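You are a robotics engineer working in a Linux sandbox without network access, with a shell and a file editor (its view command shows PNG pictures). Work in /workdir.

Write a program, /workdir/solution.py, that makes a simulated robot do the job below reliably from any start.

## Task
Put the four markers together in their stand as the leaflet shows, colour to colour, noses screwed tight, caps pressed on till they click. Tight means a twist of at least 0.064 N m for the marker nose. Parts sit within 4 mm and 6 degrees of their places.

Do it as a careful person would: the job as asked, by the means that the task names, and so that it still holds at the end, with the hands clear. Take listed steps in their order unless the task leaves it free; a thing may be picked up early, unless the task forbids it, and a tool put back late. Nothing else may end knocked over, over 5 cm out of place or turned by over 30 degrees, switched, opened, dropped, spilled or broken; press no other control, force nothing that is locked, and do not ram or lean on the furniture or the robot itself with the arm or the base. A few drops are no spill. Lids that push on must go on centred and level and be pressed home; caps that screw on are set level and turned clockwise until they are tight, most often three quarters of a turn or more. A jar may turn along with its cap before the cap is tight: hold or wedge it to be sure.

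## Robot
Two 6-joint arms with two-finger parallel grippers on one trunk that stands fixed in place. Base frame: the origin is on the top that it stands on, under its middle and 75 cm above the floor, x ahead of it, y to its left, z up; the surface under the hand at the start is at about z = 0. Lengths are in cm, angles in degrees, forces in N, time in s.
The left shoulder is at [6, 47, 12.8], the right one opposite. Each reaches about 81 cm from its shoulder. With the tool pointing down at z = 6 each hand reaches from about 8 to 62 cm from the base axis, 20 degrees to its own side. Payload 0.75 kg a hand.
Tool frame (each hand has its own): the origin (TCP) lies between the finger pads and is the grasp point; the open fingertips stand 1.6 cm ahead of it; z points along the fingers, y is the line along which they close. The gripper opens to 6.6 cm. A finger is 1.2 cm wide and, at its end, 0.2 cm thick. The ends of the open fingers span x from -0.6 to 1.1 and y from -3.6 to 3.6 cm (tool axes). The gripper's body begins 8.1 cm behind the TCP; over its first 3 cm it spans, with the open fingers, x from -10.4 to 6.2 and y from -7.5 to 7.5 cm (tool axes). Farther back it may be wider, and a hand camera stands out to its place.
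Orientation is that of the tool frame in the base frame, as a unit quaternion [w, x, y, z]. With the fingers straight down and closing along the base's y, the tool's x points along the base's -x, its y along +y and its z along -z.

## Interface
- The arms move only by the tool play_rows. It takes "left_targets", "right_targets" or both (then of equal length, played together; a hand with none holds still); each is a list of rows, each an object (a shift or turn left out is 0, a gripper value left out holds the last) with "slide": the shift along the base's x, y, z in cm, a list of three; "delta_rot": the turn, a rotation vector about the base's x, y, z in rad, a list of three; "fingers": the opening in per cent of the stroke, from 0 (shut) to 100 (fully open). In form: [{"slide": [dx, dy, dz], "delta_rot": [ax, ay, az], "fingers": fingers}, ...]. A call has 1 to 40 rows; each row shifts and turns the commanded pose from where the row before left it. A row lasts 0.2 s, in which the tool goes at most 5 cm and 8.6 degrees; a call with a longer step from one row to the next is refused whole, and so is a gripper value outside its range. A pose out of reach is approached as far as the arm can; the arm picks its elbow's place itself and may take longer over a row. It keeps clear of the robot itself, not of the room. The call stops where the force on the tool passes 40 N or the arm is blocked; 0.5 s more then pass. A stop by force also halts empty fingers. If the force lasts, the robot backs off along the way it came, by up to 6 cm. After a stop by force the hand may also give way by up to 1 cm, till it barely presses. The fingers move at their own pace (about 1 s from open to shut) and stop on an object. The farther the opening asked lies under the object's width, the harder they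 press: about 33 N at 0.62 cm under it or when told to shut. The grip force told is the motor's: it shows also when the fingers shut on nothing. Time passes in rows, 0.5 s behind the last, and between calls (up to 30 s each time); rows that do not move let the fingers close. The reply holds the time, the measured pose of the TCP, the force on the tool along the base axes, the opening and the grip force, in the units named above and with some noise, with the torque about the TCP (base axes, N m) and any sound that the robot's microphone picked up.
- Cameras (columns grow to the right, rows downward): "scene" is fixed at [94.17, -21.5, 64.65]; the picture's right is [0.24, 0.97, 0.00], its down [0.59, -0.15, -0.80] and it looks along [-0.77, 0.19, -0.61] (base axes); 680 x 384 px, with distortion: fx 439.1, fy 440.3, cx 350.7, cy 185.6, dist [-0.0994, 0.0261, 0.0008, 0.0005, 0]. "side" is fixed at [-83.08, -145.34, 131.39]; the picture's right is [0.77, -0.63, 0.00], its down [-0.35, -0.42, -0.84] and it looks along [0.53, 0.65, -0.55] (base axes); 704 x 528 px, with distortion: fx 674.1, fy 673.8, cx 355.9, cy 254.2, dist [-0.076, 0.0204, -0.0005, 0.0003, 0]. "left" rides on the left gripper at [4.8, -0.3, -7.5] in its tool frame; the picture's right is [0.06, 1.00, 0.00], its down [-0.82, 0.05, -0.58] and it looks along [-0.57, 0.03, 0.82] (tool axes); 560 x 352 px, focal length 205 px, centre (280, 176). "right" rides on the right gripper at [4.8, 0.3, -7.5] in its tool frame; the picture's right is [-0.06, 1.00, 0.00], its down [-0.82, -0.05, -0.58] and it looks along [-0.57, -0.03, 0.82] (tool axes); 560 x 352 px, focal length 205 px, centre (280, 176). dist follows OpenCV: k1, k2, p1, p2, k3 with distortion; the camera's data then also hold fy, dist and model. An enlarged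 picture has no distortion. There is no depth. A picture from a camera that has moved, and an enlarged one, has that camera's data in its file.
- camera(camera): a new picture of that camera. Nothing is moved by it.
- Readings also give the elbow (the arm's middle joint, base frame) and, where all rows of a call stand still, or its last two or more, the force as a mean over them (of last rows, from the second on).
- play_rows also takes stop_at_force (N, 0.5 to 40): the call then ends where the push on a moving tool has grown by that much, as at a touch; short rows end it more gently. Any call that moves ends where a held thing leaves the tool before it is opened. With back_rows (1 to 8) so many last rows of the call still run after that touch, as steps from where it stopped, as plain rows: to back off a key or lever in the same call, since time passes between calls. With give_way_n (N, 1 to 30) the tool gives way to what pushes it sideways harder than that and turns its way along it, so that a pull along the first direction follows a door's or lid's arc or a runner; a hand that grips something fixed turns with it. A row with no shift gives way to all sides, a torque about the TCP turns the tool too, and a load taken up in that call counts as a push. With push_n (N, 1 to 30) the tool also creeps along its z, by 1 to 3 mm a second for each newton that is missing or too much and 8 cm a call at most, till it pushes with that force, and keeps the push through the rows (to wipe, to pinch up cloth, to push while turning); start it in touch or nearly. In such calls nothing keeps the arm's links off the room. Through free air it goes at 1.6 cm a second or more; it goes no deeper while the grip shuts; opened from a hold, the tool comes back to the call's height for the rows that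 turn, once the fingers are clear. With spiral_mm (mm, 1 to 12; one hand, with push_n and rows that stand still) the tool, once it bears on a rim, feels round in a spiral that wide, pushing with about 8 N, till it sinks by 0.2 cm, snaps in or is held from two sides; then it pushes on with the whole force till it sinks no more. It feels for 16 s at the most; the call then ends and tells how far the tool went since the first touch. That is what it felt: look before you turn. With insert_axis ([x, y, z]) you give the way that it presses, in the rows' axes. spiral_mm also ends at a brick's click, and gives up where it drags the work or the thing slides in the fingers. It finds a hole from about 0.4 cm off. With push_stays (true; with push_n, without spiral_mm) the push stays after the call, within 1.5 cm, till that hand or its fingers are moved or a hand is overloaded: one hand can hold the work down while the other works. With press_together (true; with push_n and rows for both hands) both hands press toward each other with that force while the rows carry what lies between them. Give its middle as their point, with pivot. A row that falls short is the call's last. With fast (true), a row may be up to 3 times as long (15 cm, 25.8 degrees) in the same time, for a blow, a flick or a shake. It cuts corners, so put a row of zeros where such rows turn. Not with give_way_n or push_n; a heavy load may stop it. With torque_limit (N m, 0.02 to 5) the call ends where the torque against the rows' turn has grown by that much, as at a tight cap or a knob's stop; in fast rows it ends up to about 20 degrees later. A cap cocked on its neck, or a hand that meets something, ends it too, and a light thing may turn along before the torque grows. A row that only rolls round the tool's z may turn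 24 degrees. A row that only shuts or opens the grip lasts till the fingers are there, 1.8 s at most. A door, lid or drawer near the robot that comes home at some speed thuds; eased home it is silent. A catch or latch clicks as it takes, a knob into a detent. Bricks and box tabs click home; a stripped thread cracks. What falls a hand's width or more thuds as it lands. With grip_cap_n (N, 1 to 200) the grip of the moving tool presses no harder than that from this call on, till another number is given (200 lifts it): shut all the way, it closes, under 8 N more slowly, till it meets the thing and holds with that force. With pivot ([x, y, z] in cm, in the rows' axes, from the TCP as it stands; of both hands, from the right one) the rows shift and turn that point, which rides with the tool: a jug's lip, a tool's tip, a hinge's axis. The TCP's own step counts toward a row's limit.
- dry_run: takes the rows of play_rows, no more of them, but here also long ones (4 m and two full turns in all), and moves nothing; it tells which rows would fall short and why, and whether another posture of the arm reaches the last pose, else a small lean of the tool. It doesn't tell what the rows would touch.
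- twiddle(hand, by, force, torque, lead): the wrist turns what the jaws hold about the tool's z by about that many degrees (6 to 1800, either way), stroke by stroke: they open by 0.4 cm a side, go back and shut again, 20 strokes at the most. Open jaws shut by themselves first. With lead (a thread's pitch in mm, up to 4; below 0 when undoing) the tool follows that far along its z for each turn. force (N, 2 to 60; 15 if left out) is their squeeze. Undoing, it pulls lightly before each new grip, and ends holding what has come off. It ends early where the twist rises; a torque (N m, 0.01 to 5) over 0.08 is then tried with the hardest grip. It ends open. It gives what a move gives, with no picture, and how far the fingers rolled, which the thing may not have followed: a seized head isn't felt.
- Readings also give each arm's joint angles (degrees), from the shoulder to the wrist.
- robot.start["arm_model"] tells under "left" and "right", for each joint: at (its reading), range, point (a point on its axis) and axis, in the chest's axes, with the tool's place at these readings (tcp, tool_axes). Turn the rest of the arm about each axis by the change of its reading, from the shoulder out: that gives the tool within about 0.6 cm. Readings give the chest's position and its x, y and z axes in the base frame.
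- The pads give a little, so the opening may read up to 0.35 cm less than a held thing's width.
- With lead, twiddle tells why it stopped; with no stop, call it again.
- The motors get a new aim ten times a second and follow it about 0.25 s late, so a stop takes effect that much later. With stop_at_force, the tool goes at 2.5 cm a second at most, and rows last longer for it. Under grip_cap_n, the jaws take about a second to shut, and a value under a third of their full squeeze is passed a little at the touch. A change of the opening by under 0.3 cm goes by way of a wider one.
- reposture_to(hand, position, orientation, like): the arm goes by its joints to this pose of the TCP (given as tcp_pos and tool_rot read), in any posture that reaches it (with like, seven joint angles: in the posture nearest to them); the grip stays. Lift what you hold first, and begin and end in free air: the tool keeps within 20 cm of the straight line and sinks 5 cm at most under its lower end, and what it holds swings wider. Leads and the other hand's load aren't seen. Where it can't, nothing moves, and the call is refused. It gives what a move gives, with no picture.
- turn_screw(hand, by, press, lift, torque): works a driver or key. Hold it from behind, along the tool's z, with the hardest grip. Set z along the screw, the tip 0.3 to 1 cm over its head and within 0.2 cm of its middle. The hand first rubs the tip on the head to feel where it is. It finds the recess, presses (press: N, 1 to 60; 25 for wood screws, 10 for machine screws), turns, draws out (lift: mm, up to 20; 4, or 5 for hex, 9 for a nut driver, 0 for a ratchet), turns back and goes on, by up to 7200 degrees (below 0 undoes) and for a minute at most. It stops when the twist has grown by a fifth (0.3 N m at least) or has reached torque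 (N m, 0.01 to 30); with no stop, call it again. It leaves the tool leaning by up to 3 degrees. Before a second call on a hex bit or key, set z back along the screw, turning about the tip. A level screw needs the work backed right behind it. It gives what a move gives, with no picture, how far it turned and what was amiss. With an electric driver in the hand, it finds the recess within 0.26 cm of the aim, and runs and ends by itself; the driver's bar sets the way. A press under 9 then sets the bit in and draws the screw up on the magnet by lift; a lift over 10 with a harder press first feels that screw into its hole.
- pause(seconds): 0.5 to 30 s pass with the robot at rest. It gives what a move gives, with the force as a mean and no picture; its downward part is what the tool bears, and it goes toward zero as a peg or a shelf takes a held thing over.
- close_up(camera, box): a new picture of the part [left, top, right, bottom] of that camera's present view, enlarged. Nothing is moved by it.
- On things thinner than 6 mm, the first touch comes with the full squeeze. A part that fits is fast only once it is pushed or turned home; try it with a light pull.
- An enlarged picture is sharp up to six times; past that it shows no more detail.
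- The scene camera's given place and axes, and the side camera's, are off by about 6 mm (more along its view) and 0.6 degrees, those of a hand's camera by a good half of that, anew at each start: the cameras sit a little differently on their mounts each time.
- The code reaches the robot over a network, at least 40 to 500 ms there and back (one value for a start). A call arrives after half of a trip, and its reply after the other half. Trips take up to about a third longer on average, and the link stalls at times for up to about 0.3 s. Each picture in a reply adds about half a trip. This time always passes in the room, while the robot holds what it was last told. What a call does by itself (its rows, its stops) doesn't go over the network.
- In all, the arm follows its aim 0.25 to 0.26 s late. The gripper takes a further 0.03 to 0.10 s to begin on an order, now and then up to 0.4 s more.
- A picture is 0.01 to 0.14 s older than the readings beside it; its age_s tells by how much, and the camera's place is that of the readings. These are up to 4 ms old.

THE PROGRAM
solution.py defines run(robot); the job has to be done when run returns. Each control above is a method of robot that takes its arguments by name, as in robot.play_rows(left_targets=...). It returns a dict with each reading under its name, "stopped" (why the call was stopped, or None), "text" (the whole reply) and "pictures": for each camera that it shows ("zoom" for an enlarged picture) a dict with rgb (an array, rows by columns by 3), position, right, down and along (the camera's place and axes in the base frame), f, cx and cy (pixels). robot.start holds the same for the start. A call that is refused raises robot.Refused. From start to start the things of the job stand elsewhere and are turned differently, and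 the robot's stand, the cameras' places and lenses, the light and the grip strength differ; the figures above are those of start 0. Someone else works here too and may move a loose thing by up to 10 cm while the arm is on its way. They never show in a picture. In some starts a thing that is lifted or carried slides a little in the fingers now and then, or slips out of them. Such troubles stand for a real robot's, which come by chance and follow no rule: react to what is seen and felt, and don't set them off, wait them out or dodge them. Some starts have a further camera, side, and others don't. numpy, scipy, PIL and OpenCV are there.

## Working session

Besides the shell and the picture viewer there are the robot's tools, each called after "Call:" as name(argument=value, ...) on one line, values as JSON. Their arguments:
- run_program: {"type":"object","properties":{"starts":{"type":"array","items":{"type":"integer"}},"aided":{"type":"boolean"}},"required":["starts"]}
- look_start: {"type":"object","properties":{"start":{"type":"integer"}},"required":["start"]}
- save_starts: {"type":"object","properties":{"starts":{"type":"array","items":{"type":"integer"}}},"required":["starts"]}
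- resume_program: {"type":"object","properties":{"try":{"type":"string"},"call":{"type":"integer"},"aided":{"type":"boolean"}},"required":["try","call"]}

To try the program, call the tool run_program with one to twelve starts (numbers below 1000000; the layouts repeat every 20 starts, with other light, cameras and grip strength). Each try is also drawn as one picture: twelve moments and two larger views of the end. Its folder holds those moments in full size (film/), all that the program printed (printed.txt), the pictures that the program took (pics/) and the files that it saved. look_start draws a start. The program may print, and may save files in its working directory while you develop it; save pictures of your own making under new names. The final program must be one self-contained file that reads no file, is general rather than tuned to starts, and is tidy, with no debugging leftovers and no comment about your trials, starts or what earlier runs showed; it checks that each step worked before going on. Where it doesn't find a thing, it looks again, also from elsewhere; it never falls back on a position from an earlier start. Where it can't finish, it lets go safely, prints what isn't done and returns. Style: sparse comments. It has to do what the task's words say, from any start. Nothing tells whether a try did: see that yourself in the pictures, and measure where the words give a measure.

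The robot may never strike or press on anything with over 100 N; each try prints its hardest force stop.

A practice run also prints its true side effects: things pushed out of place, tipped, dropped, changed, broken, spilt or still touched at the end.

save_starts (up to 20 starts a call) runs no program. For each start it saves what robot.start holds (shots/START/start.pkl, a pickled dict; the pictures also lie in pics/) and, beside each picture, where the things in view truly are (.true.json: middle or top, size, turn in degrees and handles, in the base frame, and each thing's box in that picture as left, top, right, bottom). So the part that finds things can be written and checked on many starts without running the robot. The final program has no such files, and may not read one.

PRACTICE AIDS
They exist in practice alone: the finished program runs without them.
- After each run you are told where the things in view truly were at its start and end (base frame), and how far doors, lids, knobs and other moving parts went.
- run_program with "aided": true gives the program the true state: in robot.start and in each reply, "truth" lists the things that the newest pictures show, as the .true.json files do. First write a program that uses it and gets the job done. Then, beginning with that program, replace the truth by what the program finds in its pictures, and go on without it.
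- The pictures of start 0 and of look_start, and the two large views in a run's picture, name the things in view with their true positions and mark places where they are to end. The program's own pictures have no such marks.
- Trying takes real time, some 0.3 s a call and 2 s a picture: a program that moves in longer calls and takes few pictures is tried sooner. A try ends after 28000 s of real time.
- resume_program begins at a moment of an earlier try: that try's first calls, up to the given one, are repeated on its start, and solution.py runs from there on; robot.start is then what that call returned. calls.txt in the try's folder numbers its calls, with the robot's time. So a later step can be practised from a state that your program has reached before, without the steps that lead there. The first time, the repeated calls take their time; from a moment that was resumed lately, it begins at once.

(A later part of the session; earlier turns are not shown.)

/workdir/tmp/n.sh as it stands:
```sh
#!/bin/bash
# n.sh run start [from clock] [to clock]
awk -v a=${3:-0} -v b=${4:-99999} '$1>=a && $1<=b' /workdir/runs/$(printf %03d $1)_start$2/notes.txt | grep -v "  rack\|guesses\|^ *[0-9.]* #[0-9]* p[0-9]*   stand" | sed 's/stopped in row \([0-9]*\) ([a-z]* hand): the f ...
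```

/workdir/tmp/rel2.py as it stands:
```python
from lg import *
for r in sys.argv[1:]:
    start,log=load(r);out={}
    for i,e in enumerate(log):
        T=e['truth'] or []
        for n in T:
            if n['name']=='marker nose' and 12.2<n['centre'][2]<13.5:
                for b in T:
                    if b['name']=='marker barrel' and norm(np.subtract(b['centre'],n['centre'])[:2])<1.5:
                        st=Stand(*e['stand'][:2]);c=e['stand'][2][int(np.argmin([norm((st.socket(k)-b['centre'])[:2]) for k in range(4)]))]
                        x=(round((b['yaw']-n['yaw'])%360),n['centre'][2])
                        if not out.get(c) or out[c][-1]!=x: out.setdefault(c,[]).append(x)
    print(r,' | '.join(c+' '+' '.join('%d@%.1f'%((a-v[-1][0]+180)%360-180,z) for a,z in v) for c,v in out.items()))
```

```bash
cd /workdir/tmp; ./n.sh 30 628 | grep -B5 -A4 TROUBLE | cut -c1-240; timeout 200 python3 rel2.py 30:612 30:615 30:616 30:617 30:618 30:619 30:621 30:623 30:628 30:631; N=10 timeout 200 python3 w1.py 30
```

```text
 350.0 #177 p45 pick black cartridge [36.3 16.8 6.1] left lean 28 spin 315
 356.1 #179 p46 sight black cartridge [-0.08 -0.09 -0.03] [-0. 0. 1.] share 0.92 agree 0.90 [0.91 0.9 0.92 0.91 0.91]
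 360.9 #181 p46 at grip [-0.16 0.09 -0.04]
 363.8 #183 p46 insert black cartridge [13.64 -8.27 10.25] spin 285
 382.6 #186 p46 ! [] stopped in row 20 (right hand): the arm was blocked (arm near the robot's body); the commanded pose is now the measured one
 382.6 #186 p46 TROUBLE the right arm was stopped: stopped in row 20 (right hand): the arm was blocked (arm near the robot's body); the commanded pose is now the measured one
 420.1 #206 p53 stand [22.02 -3.01 3.7 ] 35.006684025062704 0.9978070175438597
 420.1 #206 p53 stock [58.1 -4.64 0.7 ] [array([39.2, 20.4, 0. ]), array([ 40.4, -26.8, 0. ])] [] [('black barrel', [13.6, -8.2, 5.5]), ('red barrel', [19.0, -4.4, 5.5]), ('blue barrel', [24
 420.1 #206 p53 insert black cartridge [13.56 -8.2 10.25] spin 240
 438.2 #211 p55 shift [0. 0. 0.]
30:612 black -1@13.0 0@12.4 | red 1@13.0 0@12.4 | blue 0@13.0 0@12.4 | green 0@13.0 0@12.4
30:615 black 6@13.0 0@12.4 | red 0@13.0 0@12.4 | green 1@13.0 0@12.4 | blue 0@13.0 0@12.4
30:616 green 0@13.0 1@12.4 0@12.4 | blue 0@13.0 0@12.4 | black 0@13.0 0@12.4 | red 0@13.0 0@12.4
30:617 black -1@13.0 0@12.4 | red -1@13.0 0@13.0 -1@12.4 0@12.4 | blue 0@13.0 1@12.4 0@12.4 | green -1@13.0 0@12.4 -1@12.4 0@12.4
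30:618 black 0@13.0 1@12.4 0@12.4 | red 0@13.0 0@12.4 | blue 1@13.0 0@12.4 | green 2@13.0 0@12.4
30:619 green 0@13.0 0@12.4 -1@12.4 0@12.4 | blue 0@13.0 0@12.4 | red 0@13.0 -1@12.4 0@12.4 | black 0@13.0 0@12.4
30:621 green 0@13.0 1@12.4 0@12.4 | blue -1@13.0 0@12.4 | red 1@13.0 0@12.4 | black -1@13.0 0@13.0 0@12.4
30:623 black -1@13.0 -1@12.4 0@12.4 | red 1@13.0 1@12.4 0@12.4 | blue 0@13.0 -1@12.4 0@12.4 | green 0@13.0 0@12.4
30:628 black -1@13.0 0@12.4 | red 0@13.0 -1@12.4 0@12.4 | blue 0@13.0 0@12.4 | green -1@13.0 0@12.4
30:631 black 0@13.0 1@12.4 0@12.4 | red 0@13.0 0@12.4 | blue 0@13.0 1@12.4 0@12.4 | green 1@13.0 0@12.4
030_start615 blu l 0 r41 a88 1.7(0.5,-5,9) 2.6*(0.6,-0,-2) 2.6(0.5,-0,3) 3.5*(0.6,-2,-4)
030_start616 red l 0 r43 a85 1.6(0.1,-6,15) 2.5(0.4,-6,13) 3.3*(0.4,-2,-7) 3.3*(0.4,-1,2)
030_start623 bla r 0 r53 a83 1.6(0.0,-4,15) 2.4(0.2,-7,11) 3.2*(0.5,-1,0) 3.2*(0.4,0,-5)
030_start617 red r 0 r48 a-78 1.4(0.3,-2,9) 2.1*(0.4,0,-3) 2.1(0.5,0,2) 2.8*(0.5,-1,1)
030_start618 blu l 0 r49 a76 1.3(0.2,-3,8) 2.0(0.4,-5,14) 2.6*(0.5,0,-3) 2.6*(0.5,-0,-5)
030_start617 blu r 0 r47 a-86 1.6(0.2,-4,5) 2.5*(0.4,-0,-5) 2.5*(0.4,-0,-1)
030_start617 gre r 0 r47 a86 1.7(0.2,-6,16) 2.5*(0.5,-1,-7) 2.5*(0.4,-1,-3)
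030_start621 gre r 0 r53 a-86 1.7(0.4,-2,11) 2.5*(0.3,-1,-4) 2.5*(0.3,-0,-6)
030_start615 gre l 0 r42 a-83 1.6(0.4,-3,13) 2.4*(0.5,-1,-3) 2.4*(0.5,-1,3)
030_start618 gre l 0 r48 a83 1.6(0.1,-3,10) 2.4*(0.4,-1,0) 2.4*(0.5,-0,-5)
(array([0.7, 0.8, 1. , 1.1, 1.2, 1.3, 1.4, 1.5, 1.7, 1.8, 1.9, 2. , 2.2, 2.3, 2.4, 2.5, 2.6, 2.8, 3.2, 3.3, 3.5]), array([ 1, 10,  1,  3,  1,  2,  1,  1,  2,  1,  3,  1,  1,  1,  3,  3,  1,  1,  1,  1,  1]))
```

```bash
cd /workdir; ls; wc -l src/*; cat build.sh
```

```text
__pycache__
build.sh
exp
pics
runs
shots
solution.py
src
src_018
src_022
src_025
src_028
src_029
src_old
start0
tmp
   107 src/a_geom.py
   268 src/b_things.py
   323 src/c_arm.py
   101 src/d_view.py
   211 src/e_fit.py
   273 src/f_find.py
   125 src/h_room.py
   213 src/i_plan.py
   154 src/j_survey.py
   541 src/z_main.py
  2316 total
#!/bin/bash
# ./build.sh [extra dev file] | ./build.sh final
cd /workdir
if [ "$1" = final ]; then cat src/[a-z]_*.py | grep -v '#D$' > solution.py
else cat src/[a-z]_*.py $1 exp/log.py > solution.py; fi
python3 -m py_compile solution.py; python3 -m pyflakes solution.py 2>/dev/null | head
```

```bash
cd /workdir; cat src/a_geom.py src/b_things.py src/c_arm.py
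```

```text
"""Assembles four markers in their stand: barrels, cartridges, noses, caps."""
import copy
import itertools
import re

import cv2
import numpy as np

DEG = np.pi / 180
UP = np.array([0.0, 0.0, 1.0])
SIDES = ("left", "right")
COLOURS = ("red", "green", "blue", "black")
KINDS = ("barrel", "cartridge", "nose", "cap")


class Trouble(Exception):
    """A step did not work out."""


class MixedUp(Trouble):
    """Two parts were taken for each other, which has been put right."""


class Slipped(Trouble):
    def __init__(self, arm):
        super().__init__("the %s slipped out of the fingers" % arm.load)
        arm.load = None


# ---------------------------------------------------------------- geometry

def norm(v):
    return float(np.sqrt(np.vdot(v, v)))


def unit(v):
    v = np.asarray(v, float)
    return v / np.maximum(np.linalg.norm(v, axis=-1, keepdims=True), 1e-12)


def rot(v):
    return cv2.Rodrigues(np.asarray(v, float))[0]


def rotvec(R):
    v = np.array([R[2, 1] - R[1, 2], R[0, 2] - R[2, 0], R[1, 0] - R[0, 1]]) / 2
    s, c = norm(v), (np.trace(R) - 1) / 2
    if s < 1e-6:
        return v if c > 0 else cv2.Rodrigues(R)[0].ravel()
    return v * np.arctan2(s, c) / s


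def rot_y(a):
    c, s = np.cos(a), np.sin(a)
    return np.array([[c, 0, s], [0, 1, 0], [-s, 0, c]])


def rot_z(a):
    c, s = np.cos(a), np.sin(a)
    return np.array([[c, -s, 0], [s, c, 0], [0, 0, 1]])


def wrap(a):
    return (a + np.pi) % (2 * np.pi) - np.pi


def heading(v):
    return float(np.arctan2(v[1], v[0]))


def level(a):
    return np.array([np.cos(a), np.sin(a), 0.0])


def circle(n):
    a = np.arange(n) * 2 * np.pi / n
    return np.c_[np.cos(a), np.sin(a), 0 * a]


def angle(a, b):
    return float(np.arctan2(norm(np.cross(a, b)), np.dot(a, b)))


def turn_to(a, b):
    """The shortest rotation that takes direction a to direction b."""
    return rot(unit(np.cross(a, b)) * angle(a, b))


def frame_along(axis):
    """Axes whose third one is the given direction."""
    x, y, z = np.asarray(axis, float) / norm(axis)
    k = 1 / max(1 + z, 1e-9)
    return np.array([[1 - k * x * x, -k * x * y, x], [-k * x * y, 1 - k * y * y, y], [-x, -y, z]])


def attitude(yaw, lean=0.0):
    """Tool pointing down, with its fingers swung by lean toward the heading yaw."""
    return rot_z(yaw) @ rot_y(np.pi - lean)


def orthonormal(M):
    u, _, v = np.linalg.svd(M)
    return u @ v


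def camera_axes(picture):
    return orthonormal(np.array([picture["right"], picture["down"], picture["along"]], float).T)


# ---------------------------------------------------------------- things

class Box:
    def __init__(self, middle, R, half):
        self.middle, self.R, self.half = np.array(middle, float), R, np.array(half, float)

    def distance(self, P):
        d = np.abs((P - self.middle) @ self.R) - self.half
        return np.linalg.norm(np.maximum(d, 0), axis=-1) + np.minimum(d.max(-1), 0)

    def blocks(self, eye, P, grow=-0.05):
        """Whether the thing, grown by grow, lies between the eye and each point."""
        a, d = (P - self.middle) @ self.R, (eye - P) @ self.R + 1e-9
        t0, t1 = (-self.half - grow - a) / d, (self.half + grow - a) / d
        return np.maximum(np.minimum(t0, t1).max(1), 0) < np.minimum(np.maximum(t0, t1).min(1), 1)


class Balls:
    def __init__(self, balls):
        self.at, self.r = balls[:, :3], balls[:, 3]

    def distance(self, P):
        square = (P * P).sum(-1)[..., None] - 2 * P @ self.at.T + (self.at ** 2).sum(1)
        return (np.sqrt(np.maximum(square, 0)) - self.r).min(-1)

    def blocks(self, eye, P, grow=0.15):
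        to = self.at - eye
        along = unit(P - eye) @ to.T
        near = (to * to).sum(1) - along ** 2 < (self.r + grow) ** 2
        return (near & (along > 0) & (along < np.linalg.norm(P - eye, axis=1)[:, None] + 0.5 * self.r)).any(1)


class Solid:
    """A solid of revolution with its foot at o and its axis along the third column of R."""

    def __init__(self, profile, foot, axis=UP):
        self.h, self.r = np.array(profile, float).T
        self.length, self.radius = self.h[-1], self.r.max()
        self.put(foot, axis)

    def put(self, foot, axis=UP):
        self.o, self.R = np.array(foot, float), frame_along(axis)
        return self

    def moved(self, foot, axis=UP):
        return copy.copy(self).put(foot, axis)

    def raised(self, by):
        return self.moved(self.o + UP * by, self.axis)

    def out_of(self, p, R):
        """The solid in base axes, if it is given in the frame at p with axes R."""
        return self.moved(p + R @ self.o, R @ self.axis)

    def into(self, p, R):
        return self.moved((self.o - p) @ R, self.axis @ R)

    @property
    def axis(self):
        return self.R[:, 2]

    @property
    def middle(self):
        return self.at(self.length / 2)

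    def at(self, h):
        return self.o + np.multiply.outer(h, self.axis)

    def distance(self, P):
        a = (P - self.o) @ self.R
        out = np.hypot(a[..., 0], a[..., 1]) - np.interp(a[..., 2], self.h, self.r)
        past = np.abs(a[..., 2] - self.length / 2) - self.length / 2
        return np.hypot(np.maximum(out, 0), np.maximum(past, 0)) + np.minimum(np.maximum(out, past), 0)

    def blocks(self, eye, P, grow=0.06):
        a, d = (P - self.o) @ self.R, unit(eye - P) @ self.R
        flat = np.maximum((d[:, :2] ** 2).sum(1), 1e-6)
        nearest = -(a[:, :2] * d[:, :2]).sum(1) / flat
        half = np.sqrt(np.maximum((self.radius + grow) ** 2 - ((a[:, :2] + nearest[:, None] * d[:, :2]) ** 2).sum(1), 0) / flat)
        rate = np.where(np.abs(d[:, 2]) < 1e-4, 1e-4, d[:, 2])
        ends = np.sort([(-grow - a[:, 2]) / rate, (self.length + grow - a[:, 2]) / rate], 0)
        t0 = np.maximum(np.maximum(nearest - half, ends[0]), 0)
        t1 = np.minimum(np.minimum(nearest + half, ends[1]), np.linalg.norm(eye - P, axis=1))
        hit = t1 > t0
        t = t0[hit, None] + (t1 - t0)[hit, None] * np.linspace(0.03, 0.97, 9)
        X = a[hit, None] + t[..., None] * d[hit, None]
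        hit[hit] = (np.hypot(X[..., 0], X[..., 1]) < np.interp(X[..., 2], self.h, self.r) + grow).any(1)
        return hit


# For each kind: the profile as (height, radius) from the foot up, the circles that show as edges, the white stretches,
# how plain its colour is, the height of its foot over the stand's top when fitted, the heights to grip it at, and its tilt and
# the height of its foot's middle when it lies.
SHAPES = {
    "barrel": dict(profile=[(0, 1.05), (0.08, 1.12), (7.9, 1.12), (7.92, 1.15), (8.6, 1.15), (8.62, 0.98), (9.5, 0.98)],
                   circles=[(0.02, 1.1), (1.11, 1.12), (3.94, 1.12), (7.92, 1.15), (9.5, 0.98), (9.5, 0.79)],
                   white=[(1.11, 3.94), (7.92, 9.5)], plain=0.25, seat=-2.95, grips=(6.6, 7.6), lying=(90, 1.135)),
    "cartridge": dict(profile=[(0, 0.61), (0.04, 0.65), (10.3, 0.65), (10.6, 0.42)],
                      circles=[(0.02, 0.64), (9.38, 0.65), (10.6, 0.42)],
                      white=[(9.38, 10.6)], plain=0.5, seat=-2.6, grips=(8.9, 8.0), lying=(90, 0.65)),
    "nose": dict(profile=[(0, 1.28), (2.45, 1.28), (2.65, 1.1), (2.66, 0.85), (3.7, 0.85), (5.1, 0.45), (5.12, 0.3),
                          (5.5, 0.28), (6.0, 0.12)],
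                 circles=[(0, 1.28), (2.5, 1.25)], white=[], plain=0.8, seat=5.72, grips=(1.7,), lying=(108, 2.0)),
    "cap": dict(profile=[(0, 1.18), (3.85, 1.18), (4.0, 1.03)],
                circles=[(0, 1.18), (3.92, 1.12)], white=[], plain=0.8, seat=8.45, grips=(2.4,), lying=(90, 1.18)),
}


class Part(Solid):
    def __init__(self, kind, colour, foot=(0, 0, 0), axis=UP):
        self.kind, self.colour, self.shape = kind, colour, SHAPES[kind]
        super().__init__(self.shape["profile"], foot, axis)

    def __str__(self):
        return "%s %s" % (self.colour, self.kind)

    @property
    def key(self):
        return self.kind, self.colour

    @property
    def tall(self):
        return self.kind in KINDS[:2]

    @property
    def upright(self):
        return self.axis[2] > 0.9

    @property
    def askew(self):
        return self.axis[2] < np.cos(4 * DEG)

    @property
    def floor(self):
        return self.o[2] - (0 if self.upright else self.shape["lying"][1])

    def reversed(self):
        return self.moved(self.at(self.length), -self.axis)

    def standing(self, xy, floor=0.0):
        return self.moved([xy[0], xy[1], floor])

    def lying(self, xy, yaw, floor=0.0):
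        """The part on its side, with its middle over xy and its top toward yaw."""
        tilt, height = self.shape["lying"]
        axis = level(yaw) * np.sin(tilt * DEG) + UP * np.cos(tilt * DEG)
        return self.moved([*(xy[:2] - axis[:2] * self.length / 2), floor + height], axis)

    def instead_of(self, other):
        if other.upright:
            return self.standing(other.middle, other.floor)
        return self.lying(other.middle, heading(other.axis), other.floor)

    def outline(self, eye, gap=0.16):
        """Edge points seen from the eye, their tangents, outward directions and the expected step in brightness outward."""
        seen = (eye - self.o) @ self.R
        far, toward = norm(seen[:2]), heading(seen)
        P, T, N = [], [], []
        for h0, r0, h1, r1 in zip(self.h, self.r, self.h[1:], self.r[1:]):
            slope = (r1 - r0) / (h1 - h0)
            c = (r0 + slope * (seen[2] - h0)) / max(far, 1e-6)
            if h1 - h0 < 0.25 or abs(c) >= 0.98:
                continue
            t = np.linspace(0, 1, int((h1 - h0) / gap) + 3)[1:-1, None]
            for a in toward + np.arccos(c) * np.array([-1, 1]):
                P.append((r0 + t * (r1 - r0)) * level(a) + (h0 + t * (h1 - h0)) * UP)
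                T.append(np.tile(unit(slope * level(a) + UP), (len(t), 1)))
                N.append(np.tile(level(a), (len(t), 1)))
        for h, r in self.shape["circles"]:
            out = circle(int(2 * np.pi * r / gap))
            P.append(r * out + h * UP)
            T.append(np.cross(UP, out))
            N.append(out)
        P, T, N = self.o + np.vstack(P) @ self.R.T, np.vstack(T) @ self.R.T, np.vstack(N) @ self.R.T
        keep = ~self.blocks(eye, P, -0.03)
        return P[keep], T[keep], N[keep], np.zeros(keep.sum())

    def skin(self, gap):
        """Patches of the coloured surface in the part's own axes: their middles, and their normals times their areas."""
        if gap in self.shape:
            return self.shape[gap]
        h, r = np.r_[0, self.h, self.length], np.r_[0, self.r, 0]
        P, A = [], []
        for h0, r0, h1, r1 in zip(h, r, h[1:], r[1:]):
            n = int(np.hypot(h1 - h0, r1 - r0) / gap + 0.7)
            for t in (np.arange(n) + 0.5) / max(n, 1):
                height, radius = h0 + t * (h1 - h0), r0 + t * (r1 - r0)
                if not any(low < height <= high for low, high in self.shape["white"]):
                    out = circle(int(2 * np.pi * radius / gap) + 3) @ rot_z(2.4 * len(P))
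                    P.append(radius * out + height * UP)
                    A.append(((h1 - h0) * out - (r1 - r0) * UP) * 2 * np.pi * radius / (n * len(out)))
        return self.shape.setdefault(gap, (np.vstack(P), np.vstack(A)))

    def hull(self, grow=0.0):
        return self.o + np.vstack([(r + grow) * circle(12) + (h + grow * np.sign(h - 1)) * UP
                                   for h, r in zip(self.h, self.r)]) @ self.R.T


def rectangle(middle, R, half, gap=0.5):
    """Points on the rim of a rectangle in the xy plane of R, and the outward directions there."""
    P, N = [], []
    for k, s in itertools.product((0, 1), (-1, 1)):
        along = np.linspace(-0.95, 0.95, int(2 * half[1 - k] / gap))[:, None] * half[1 - k] * R[:, 1 - k]
        P.append(middle + s * half[k] * R[:, k] + along)
        N.append(np.tile(s * R[:, k], (len(along), 1)))
    return np.vstack(P), np.vstack(N)


class Easel(Box):
    """The leaflet, an A3 sheet that leans back; o is the middle of its lower edge."""

    def __init__(self, xy, yaw, width=42.0):
        self.o, self.R = np.array([xy[0], xy[1], 0.7]), rot_z(yaw) @ rot_y(-62 * DEG)
        self.half = np.array([15.3, width / 2, 1.0])

    @property
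    def middle(self):
        return self.o + self.R @ [14.4, 0, -1]

    def outline(self, eye):
        P, N = rectangle(self.o + 14.85 * self.R[:, 0], self.R, (14.85, 21))
        return P, np.cross(self.R[:, 2], N), N, -np.ones(len(P))


class Board(Box):
    """A wooden plate with two rails on it (the rack) or eight pegs."""
    TOP, RAIL, SIZE = 0.8, 2.4, (24.0, 14.0)

    def __init__(self, xy, yaw, rails):
        super().__init__([xy[0], xy[1], 0], rot_z(yaw), [self.SIZE[0] / 2, self.SIZE[1] / 2, self.TOP])
        self.rails, self.floors = rails, [self.TOP] + [self.RAIL] * bool(rails)
        self.slots = self.middle + np.array([[(x, y, self.TOP) for x in (-8.7, -2.9, 2.9, 8.7)] for y in (-3.5, 3.5)]) @ self.R.T
        if rails:
            self.fittings = [Box(row.mean(0), self.R, [11, 2, self.RAIL - self.TOP]) for row in self.slots]
        else:
            self.fittings = [Balls(np.c_[self.slots.reshape(-1, 3) + 0.2 * UP, np.full(8, 0.75)])]


class Stand(Box):
    TOP, PITCH, ASIDE, RING = 3.7, 6.6, 0.6, 2.17

    def __init__(self, xy, yaw):
        self.o, self.R = np.array([xy[0], xy[1], self.TOP]), rot_z(yaw)
        self.half = np.array([13.5, 4.0, self.TOP / 2])
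        self.colours = []

    @property
    def middle(self):
        return self.o - UP * self.TOP / 2

    def socket(self, i):
        return self.o + self.R @ [(i - 1.5) * self.PITCH, self.ASIDE, 0]

    def rings(self, r, n):
        return np.array([self.socket(i) + r * circle(n) for i in range(4)])

    def outline(self, eye):
        rim, out = rectangle(self.o, self.R, self.half)
        P, N = np.vstack([*self.rings(self.RING, 40), rim]), np.vstack([circle(40)] * 4 + [out])
        return P, np.cross(UP, N), N, np.r_[np.ones(160), np.zeros(len(rim))]


# The lamp post and the arms' feet; and the end of the table beyond the work area, which is left alone.
FIXTURES = [Solid([(0, 6), (5, 6), (11, 4)], (0, 0, 0)), Solid([(0, 2.6), (80, 2.6)], (0, 0, 7), (-0.45, 0, 1))]
FIXTURES += [Solid([(0, 12.5), (6, 12.5), (10, 9), (16, 9)], (6, y, 0)) for y in (-47, 47)]
TABLE_END = Box([45, 71, 0], np.eye(3), [28, 27, 13])


# ---------------------------------------------------------------- arms

class Chain:
    """Kinematics of one arm: turret, shoulder, elbow and a spherical wrist."""
    JOINTS = [0, 1, 3, 4, 5, 6]

    def __init__(self, start, side):
        model = start["arm_model"][side]
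        point = np.array(model["point"])
        self.sign = model["axis"][0][2]
        self.base = point[1] + np.round(start["chest position"], 1)
        upper = point[3] - point[1]
        self.upper = norm(upper)
        self.crank = np.arctan2(upper[:2] @ level(self.sign * model["at"][0] * DEG)[:2], upper[2]) - model["at"][1] * DEG
        self.fore = round(norm(point[5] - point[3]), 1)
        self.hand = round(norm(np.array(model["tcp"]) - point[5]), 1)
< truncated lines 394-400 >
...)[:, 2] * self.upper
        fore = turret @ rot_y(q[1] + q[2]) @ rot_z(s * q[3])
        wrist = elbow + fore[:, 2] * self.fore
        R = fore @ rot_y(q[4]) @ rot_z(s * q[5])
        return elbow, wrist, wrist + R[:, 2] * self.hand, fore, R

    def forward(self, q):
        _, _, p, _, R = self.links(q)
        return p, R

    def jacobian(self, q):
        elbow, wrist, p, fore, R = self.links(q)
        s = self.sign
        hinge = rot_z(s * q[0])[:, 1]
        axes = np.array([s * UP, hinge, hinge, s * fore[:, 2], fore[:, 1], s * R[:, 2]])
        at = np.array([self.base, self.base, elbow, wrist, wrist, wrist])
        return np.vstack([np.cross(axes, p - at).T, axes.T])

    def inverse(self, p, R):
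        s = self.sign
        w = p - R[:, 2] * self.hand - self.base
        r, d = norm(w[:2]), norm(w)
        bend = (d * d - self.upper ** 2 - self.fore ** 2) / (2 * self.upper * self.fore)
        if abs(bend) >= 1 or r < 9:
            return None
        bend = np.arccos(bend)
        slope = np.arctan2(r, w[2]) - np.arctan2(self.fore * np.sin(bend), self.upper + self.fore * np.cos(bend))
        q1, q2, q3 = s * heading(w), slope - self.crank, bend + self.crank
        M = (rot_z(s * q1) @ rot_y(q2 + q3)).T @ R
        a, b = heading(M[:, 2]), np.arctan2(norm(M[:2, 2]), M[2, 2])
        return np.array([q1, q2, q3, s * a, b, s * heading((rot_z(a) @ rot_y(b)).T @ M[:, 0])])

    def loads(self, q):
        """Lever of the hand's weight about each joint, in half metres."""
        elbow, wrist, _, fore, R = self.links(q)
        hand = 8 * R[:, 2]
        out = level(self.sign * q[0])
        moment = np.array([-hand[1], hand[0], 0])
        return np.array([0, (wrist + hand - self.base) @ out, (wrist + hand - elbow) @ out,
                         self.sign * moment @ fore[:, 2], moment @ fore[:, 1], 0]) / 50


# The hand as balls (x, y, z, radius) in the tool frame; a finger's y counts from its pad.
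FINGER = np.array([(0.2, 0.15, 1.4, 0.3), (0.7, 0.15, 1.4, 0.3), (-0.05, 0.4, 0.6, 0.45), (0.7, 0.4, 0.6, 0.45),
                   (-0.3, 0.7, -0.5, 0.65), (0.7, 0.7, -0.5, 0.65), (-0.75, 1.2, -1.9, 0.9), (0.75, 1.2, -1.9, 0.9),
                   (-1.3, 1.6, -3.5, 1.15), (0.85, 1.6, -3.5, 1.15), (-1.9, 1.7, -5, 1.25), (1.5, 1.7, -5, 1.25),
                   (-1.2, 1.7, -6.7, 1.4), (0.6, 1.7, -6.7, 1.4)])
HAND = np.array([(x, y, -9, 2.1) for x in (-1.5, 0.5) for y in np.linspace(-6, 6, 6)]
                + [(3.3, 0, -8.6, 1), (5, 0, -8.4, 1.4), (-9.4, -1, -11.7, 3), (-9.4, 1, -11.7, 3), (-6, 0, -12.3, 1.8),
                   (-0.8, 0, -12, 3.6), (-0.8, 0, -16, 4.3), (0, 0, -20, 5)])
PINCH = np.array([0.3, 0.0, 1.1])


class Arm:
    """One arm. Poses are true ones: readings corrected by the calibration."""

    def __init__(self, robot, side):
        self.robot, self.side = robot, side
        self.chain = Chain(robot.start, side)
        self.cal = np.zeros(18)                 # joint offsets, camera mount, sag
        self.read(robot.start)
        self.cmd = self.q.copy()                # joint command, as far as it is known
        self.way = np.zeros(6)                  # the side on which each joint's friction was last taken up
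        self.stopped, self.clicked = None, False
        self.load = None                        # the held part, in the tool frame
        self.snags = []                         # joint readings at which a step went wrong
        picture = robot.start["pictures"][side]
        R = orthonormal(np.array(robot.start["arm_model"][side]["tool_axes"]).T)
        self.eye, self.eye_axes = np.array([4.8, 0.29 * self.chain.sign, -7.48]), R.T @ camera_axes(picture)
        self.eye_shift = np.array(picture["position"]) - robot.start[side + "_tcp_pos"] - R @ self.eye

    def read(self, reply):
        self.reply = reply  #D
        q = np.array(reply[self.side + "_joint angles"])[Chain.JOINTS] * DEG
        J = self.chain.jacobian(q)[:3]
        miss = np.array(reply[self.side + "_tcp_pos"]) - self.chain.forward(q)[0]
        self.q = q + J.T @ np.linalg.solve(J @ J.T + 400 * np.eye(3), miss)
        self.width = reply[self.side + "_width"]

    def error(self, q, cal=None):
        cal = self.cal if cal is None else cal
        return cal[:6] + cal[12:] * self.chain.loads(q)

    def pose(self, q=None, cal=None):
        q = self.q if q is None else q
        return self.chain.forward(q + self.error(q, cal))

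    def camera_pose(self, q, cal=None):
        cal = self.cal if cal is None else cal
        p, R = self.pose(q, cal)
        return p + R @ (self.eye + cal[6:9]), R @ rot(cal[9:12]) @ self.eye_axes

    def held(self):
        return self.load.out_of(*self.pose())

    def balls(self, q, opening, load=None):
        elbow, wrist, p, _, R = self.chain.links(q + self.error(q))
        finger = FINGER + [0, opening / 2, 0, 0]
        balls = [finger, finger * [1, -1, 1, 1], HAND]
        if load is not None:
            balls.append(np.c_[load.at(np.linspace(0.8, load.length - 0.8, 6)), np.full(6, load.radius)])
        balls = np.vstack(balls)
        balls[:, :3] = p + balls[:, :3] @ R.T
        t = np.linspace(0.15, 1, 7)[:, None]
        limbs = np.vstack([wrist + t * (elbow - wrist), elbow + 0.5 * t * (self.chain.base - elbow)])
        return np.vstack([balls, np.c_[limbs, np.full(14, 4.5)]])

    def body(self, q=None):
        """The arm with a margin around it, as an obstacle to the other one."""
        return Balls(self.balls(self.q if q is None else q, self.width, self.load) + [0, 0, 0, 2.5])

    def solve(self, p, R, margin=3.0):
        """Joint readings at which the tool truly has this pose, clear of limits and singularities, or None."""
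        q = self.chain.inverse(np.asarray(p, float), R)
        if q is None:
            return None
        q = q - self.error(q)
        low, high = self.chain.limits.T + np.array([[1], [-1]]) * margin * DEG
        if np.any(q < low) or np.any(q > high) or q[2] < self.chain.crank + 4 * margin * DEG or q[4] < 5 * margin * DEG:
            return None
        return q

    def strain(self, q):
        """Cost of a posture: stretched out, twisted, or near a limit, a singularity or a snag."""
        bend, twist, wrist, roll = (q[2] - self.chain.crank) / DEG, q[3] / DEG, q[4] / DEG, q[5] / DEG
        parts = [(40 - bend) / 15, abs(twist) / 60, (38 - wrist) / 12, (wrist - 110) / 10, (abs(roll) - 135) / 30]
        return float(np.sum(np.maximum(parts, 0) ** 2)) + sum(3 * np.exp(-(norm(q - snag) / (28 * DEG)) ** 2) for snag in self.snags)

    def radial(self, p):
        return heading(np.asarray(p)[:2] - self.chain.base[:2])

    def reach(self, p):
        return norm(np.asarray(p)[:2] - self.chain.base[:2])

    def band(self, q):
        """Half the width of each joint's dead band."""
        return np.array([0.14, 0.25 + 0.6 * abs(self.chain.loads(q)[1]), 0.5, 0.15, 0.2, 0.1]) * DEG

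    def lead(self, q, way):
        """How far the command has to stand ahead of the joints."""
        return way * self.band(q) - np.array([0, 0.6 * self.chain.loads(q)[1], 0, 0, 0, 0]) * DEG

    def rows(self, path, pace):
        """Rows through the joint readings in path; also the command and friction state they leave."""
        rows, cmd, way, last = [], self.cmd, self.way, self.q
        for q in path:
            way = np.where(np.abs(q - last) > 0.01 * DEG, np.sign(q - last), way)
            goal = q + self.lead(q, way)
            a, b = self.chain.forward(last), self.chain.forward(q)
            n = int(max(norm(b[0] - a[0]) / pace, np.abs(q - last).max() / (11 * DEG)) + 0.999) or 1
            while True:
                aims = [cmd] + [goal + (last - q) * (1 - k / n) for k in range(1, n + 1)]
                poses = [self.chain.forward(c) for c in aims]
                steps = [(b[0] - a[0], rotvec(b[1] @ a[1].T)) for a, b in zip(poses, poses[1:])]
                if all(norm(s) < 4.9 and norm(w) < 8.4 * DEG for s, w in steps[1:]):
                    break
                n += 1
            for s, w in steps:
                m = int(max(norm(s) / 4.9, norm(w) / (8.4 * DEG))) + 1
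                rows += [{"slide": (s / m).tolist(), "delta_rot": (w / m).tolist()} for _ in range(m)]
            cmd, last = goal, q
        return rows, cmd, way

    def play(self, rows, **options):
        """Plays rows; False if they were cut short."""
        for i in range(0, len(rows), 40):
            reply = self.robot.play_rows(**{self.side + "_targets": rows[i:i + 40]}, **options)
            self.read(reply)
            self.stopped = reply["stopped"] or ("out of reach" if "out of reach" in reply["text"] else None)
            self.clicked |= bool(re.search("heard.*(snap|click)", reply["text"]))
            if self.load is not None and self.width < self.load.radius:
                self.resync()
                raise Slipped(self)
            if self.stopped:
                self.resync()
                return False
        return True

    def resync(self):
        self.way = np.zeros(6)
        self.cmd = self.q + self.lead(self.q, self.way)

    def follow(self, path, pace=4.0, free=True, rest=0, fingers=None, **options):
        """Moves through joint readings. In free air the miss at the end corrects the command's estimate."""
        before = self.q
        rows, cmd, way = self.rows(path, pace)
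        if fingers is not None:
            rows[0]["fingers"] = 100 * fingers / 6.6
        if not self.play(rows + [{} for _ in range(rest)], **options):
            return False
        self.cmd, self.way = cmd, way
        if free:
            swept = np.abs(np.diff([before] + list(path), axis=0)).sum(0) > 0.5 * DEG
            slack = self.cmd - self.q - self.lead(self.q, 0)
            band = self.band(self.q)
            self.cmd = self.q + self.lead(self.q, 0) + np.where(swept, way * band, np.clip(slack, -band, band))
        return True

    def line(self, p, R=None, start=None, step=2.0):
        """Joint readings along a straight line to the pose, or None."""
        q = self.q if start is None else start
        p0, R0 = self.pose(q)
        w = np.zeros(3) if R is None else rotvec(R @ R0.T)
        n = int(max(norm(p - p0) / step, norm(w) / (7 * DEG))) + 1
        path = []
        for k in range(1, n + 1):
            nxt = self.solve(p0 + (p - p0) * k / n, rot(w * k / n) @ R0, margin=1.0)
            if nxt is None or np.abs(nxt - q).max() > 40 * DEG:
                return None
            q = nxt
            path.append(q)
        return path

    def slide(self, p, R=None, pace=2.0, **options):
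        path = self.line(np.asarray(p, float), R, step=pace)
        if path is None:
            raise Trouble("the %s arm cannot reach that pose" % self.side)
        return self.follow(path, pace, **options)

    def settle(self, p, R, tolerance, tip=PINCH, onward=-UP, tries=3):
        """Comes to the pose with the friction taken up for a stroke along onward."""
        goal = self.solve(p, R, margin=1.0)
        if goal is None or np.abs(goal - self.q).max() > 90 * DEG:
            raise Trouble("the %s arm cannot reach that pose" % self.side)
        rate = np.linalg.lstsq(self.chain.jacobian(goal + self.error(goal)), np.r_[onward, 0, 0, 0], rcond=1e-3)[0]
        rate = np.clip(rate, -3 * DEG, 3 * DEG)
        run_up = np.where(rate < -0.02 * DEG, -1, 1) * np.maximum(0.8 * np.abs(rate), np.array([3, 6, 6, 5, 5, 5]) * DEG / 10)
        for _ in range(tries):
            if not self.follow([goal - run_up, goal - run_up, goal - 0.4 * run_up, goal], pace=2.0, rest=1):
                raise Trouble("the %s arm was stopped: %s" % (self.side, self.stopped))
            if self.is_at(p, R, tolerance, tip, onward):
                break

    def is_at(self, p, R, tolerance, tip=PINCH, onward=-UP):
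        at, axes = self.pose()
        miss = at + axes @ tip - p - R @ tip
        return norm(np.cross(miss, onward)) < tolerance and abs(miss @ onward) < 2.5 * tolerance

    def nudge(self, miss, drops, **options):
        """Fine move without turning: one row for each drop, and sideways by miss.

        The turret is left in the middle of its dead band unless it has to move."""
        before = self.q
        true = before + self.error(before)
        wrist = self.chain.links(true)[1]
        out = level(self.radial(wrist))
        side = np.cross(UP, out) * self.chain.sign
        aside = miss @ side if abs(miss @ side) > 0.035 else 0.0
        way = np.sign(aside)
        slack = self.band(before)[0] * self.reach(wrist)
        shifts = np.outer(drops, -UP)
        shifts[0] += (aside + (0.8 * way - self.way[0]) * slack) * side + (miss @ out) * out
        as_read = self.chain.jacobian(before)[:3] @ np.linalg.pinv(self.chain.jacobian(true))[:, :3]
        shifts = np.diff(np.round(np.cumsum(shifts @ as_read.T, 0), 2), axis=0, prepend=0)
        if not self.play([{"slide": s.tolist()} for s in shifts], **options):
            return False
        moved = self.q - before
        p, R = self.chain.forward(self.cmd)
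        cmd = self.chain.inverse(p + shifts.sum(0), R)
        self.cmd = self.cmd + moved if cmd is None else cmd
        way = 0.8 * way + (aside - moved[0] * self.reach(wrist)) / slack
        self.way = np.where(np.abs(moved) > 0.15 * DEG, np.sign(moved), self.way)
        self.way[0] = np.sign(moved[0]) if abs(moved[0]) > 0.04 * DEG else np.clip(way, -1, 1)
        return True

    def roll(self, by, step, **options):
        """Turns the last joint alone, by step degrees a row."""
        n = int(abs(by) / (step * DEG)) + 1
        axis = self.chain.forward(self.cmd)[1][:, 2]
        done = self.play([{"delta_rot": (axis * by / n).tolist()} for _ in range(n)], **options)
        if done:
            self.cmd[5] += by * self.chain.sign
        return done

    def push(self, force, rows):
        """Starts to push down; returns the options that keep the push up.

        The soft arm slides outward under a push, the more the hand leans, so the push is aimed a little inward."""
        p, R = self.pose()
        axis = unit(-UP - (0.12 + 0.18 * norm(R[:2, 2])) * level(self.radial(p)))
        options = dict(push_n=force, insert_axis=axis.tolist())
        self.play([{} for _ in range(rows)], **options)
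        self.resync()
        return options

    def shove(self, by, **options):
        """Shifts the command while the hand is held, which makes the arm bear sideways."""
        self.play([{"slide": (by / 4).tolist()} for _ in range(4)], **options)
        self.resync()

    def ease_off(self):
        """Takes back a push, which would drive the hand down once the fingers open."""
        if not self.stopped:
            self.play([{"slide": [0, 0, 0.25]} for _ in range(5)], stop_at_force=1)
        self.resync()

    def grip(self, opening):
        self.play([{"fingers": float(np.clip(100 * opening / 6.6, 0, 100))}])
        return self.width
```

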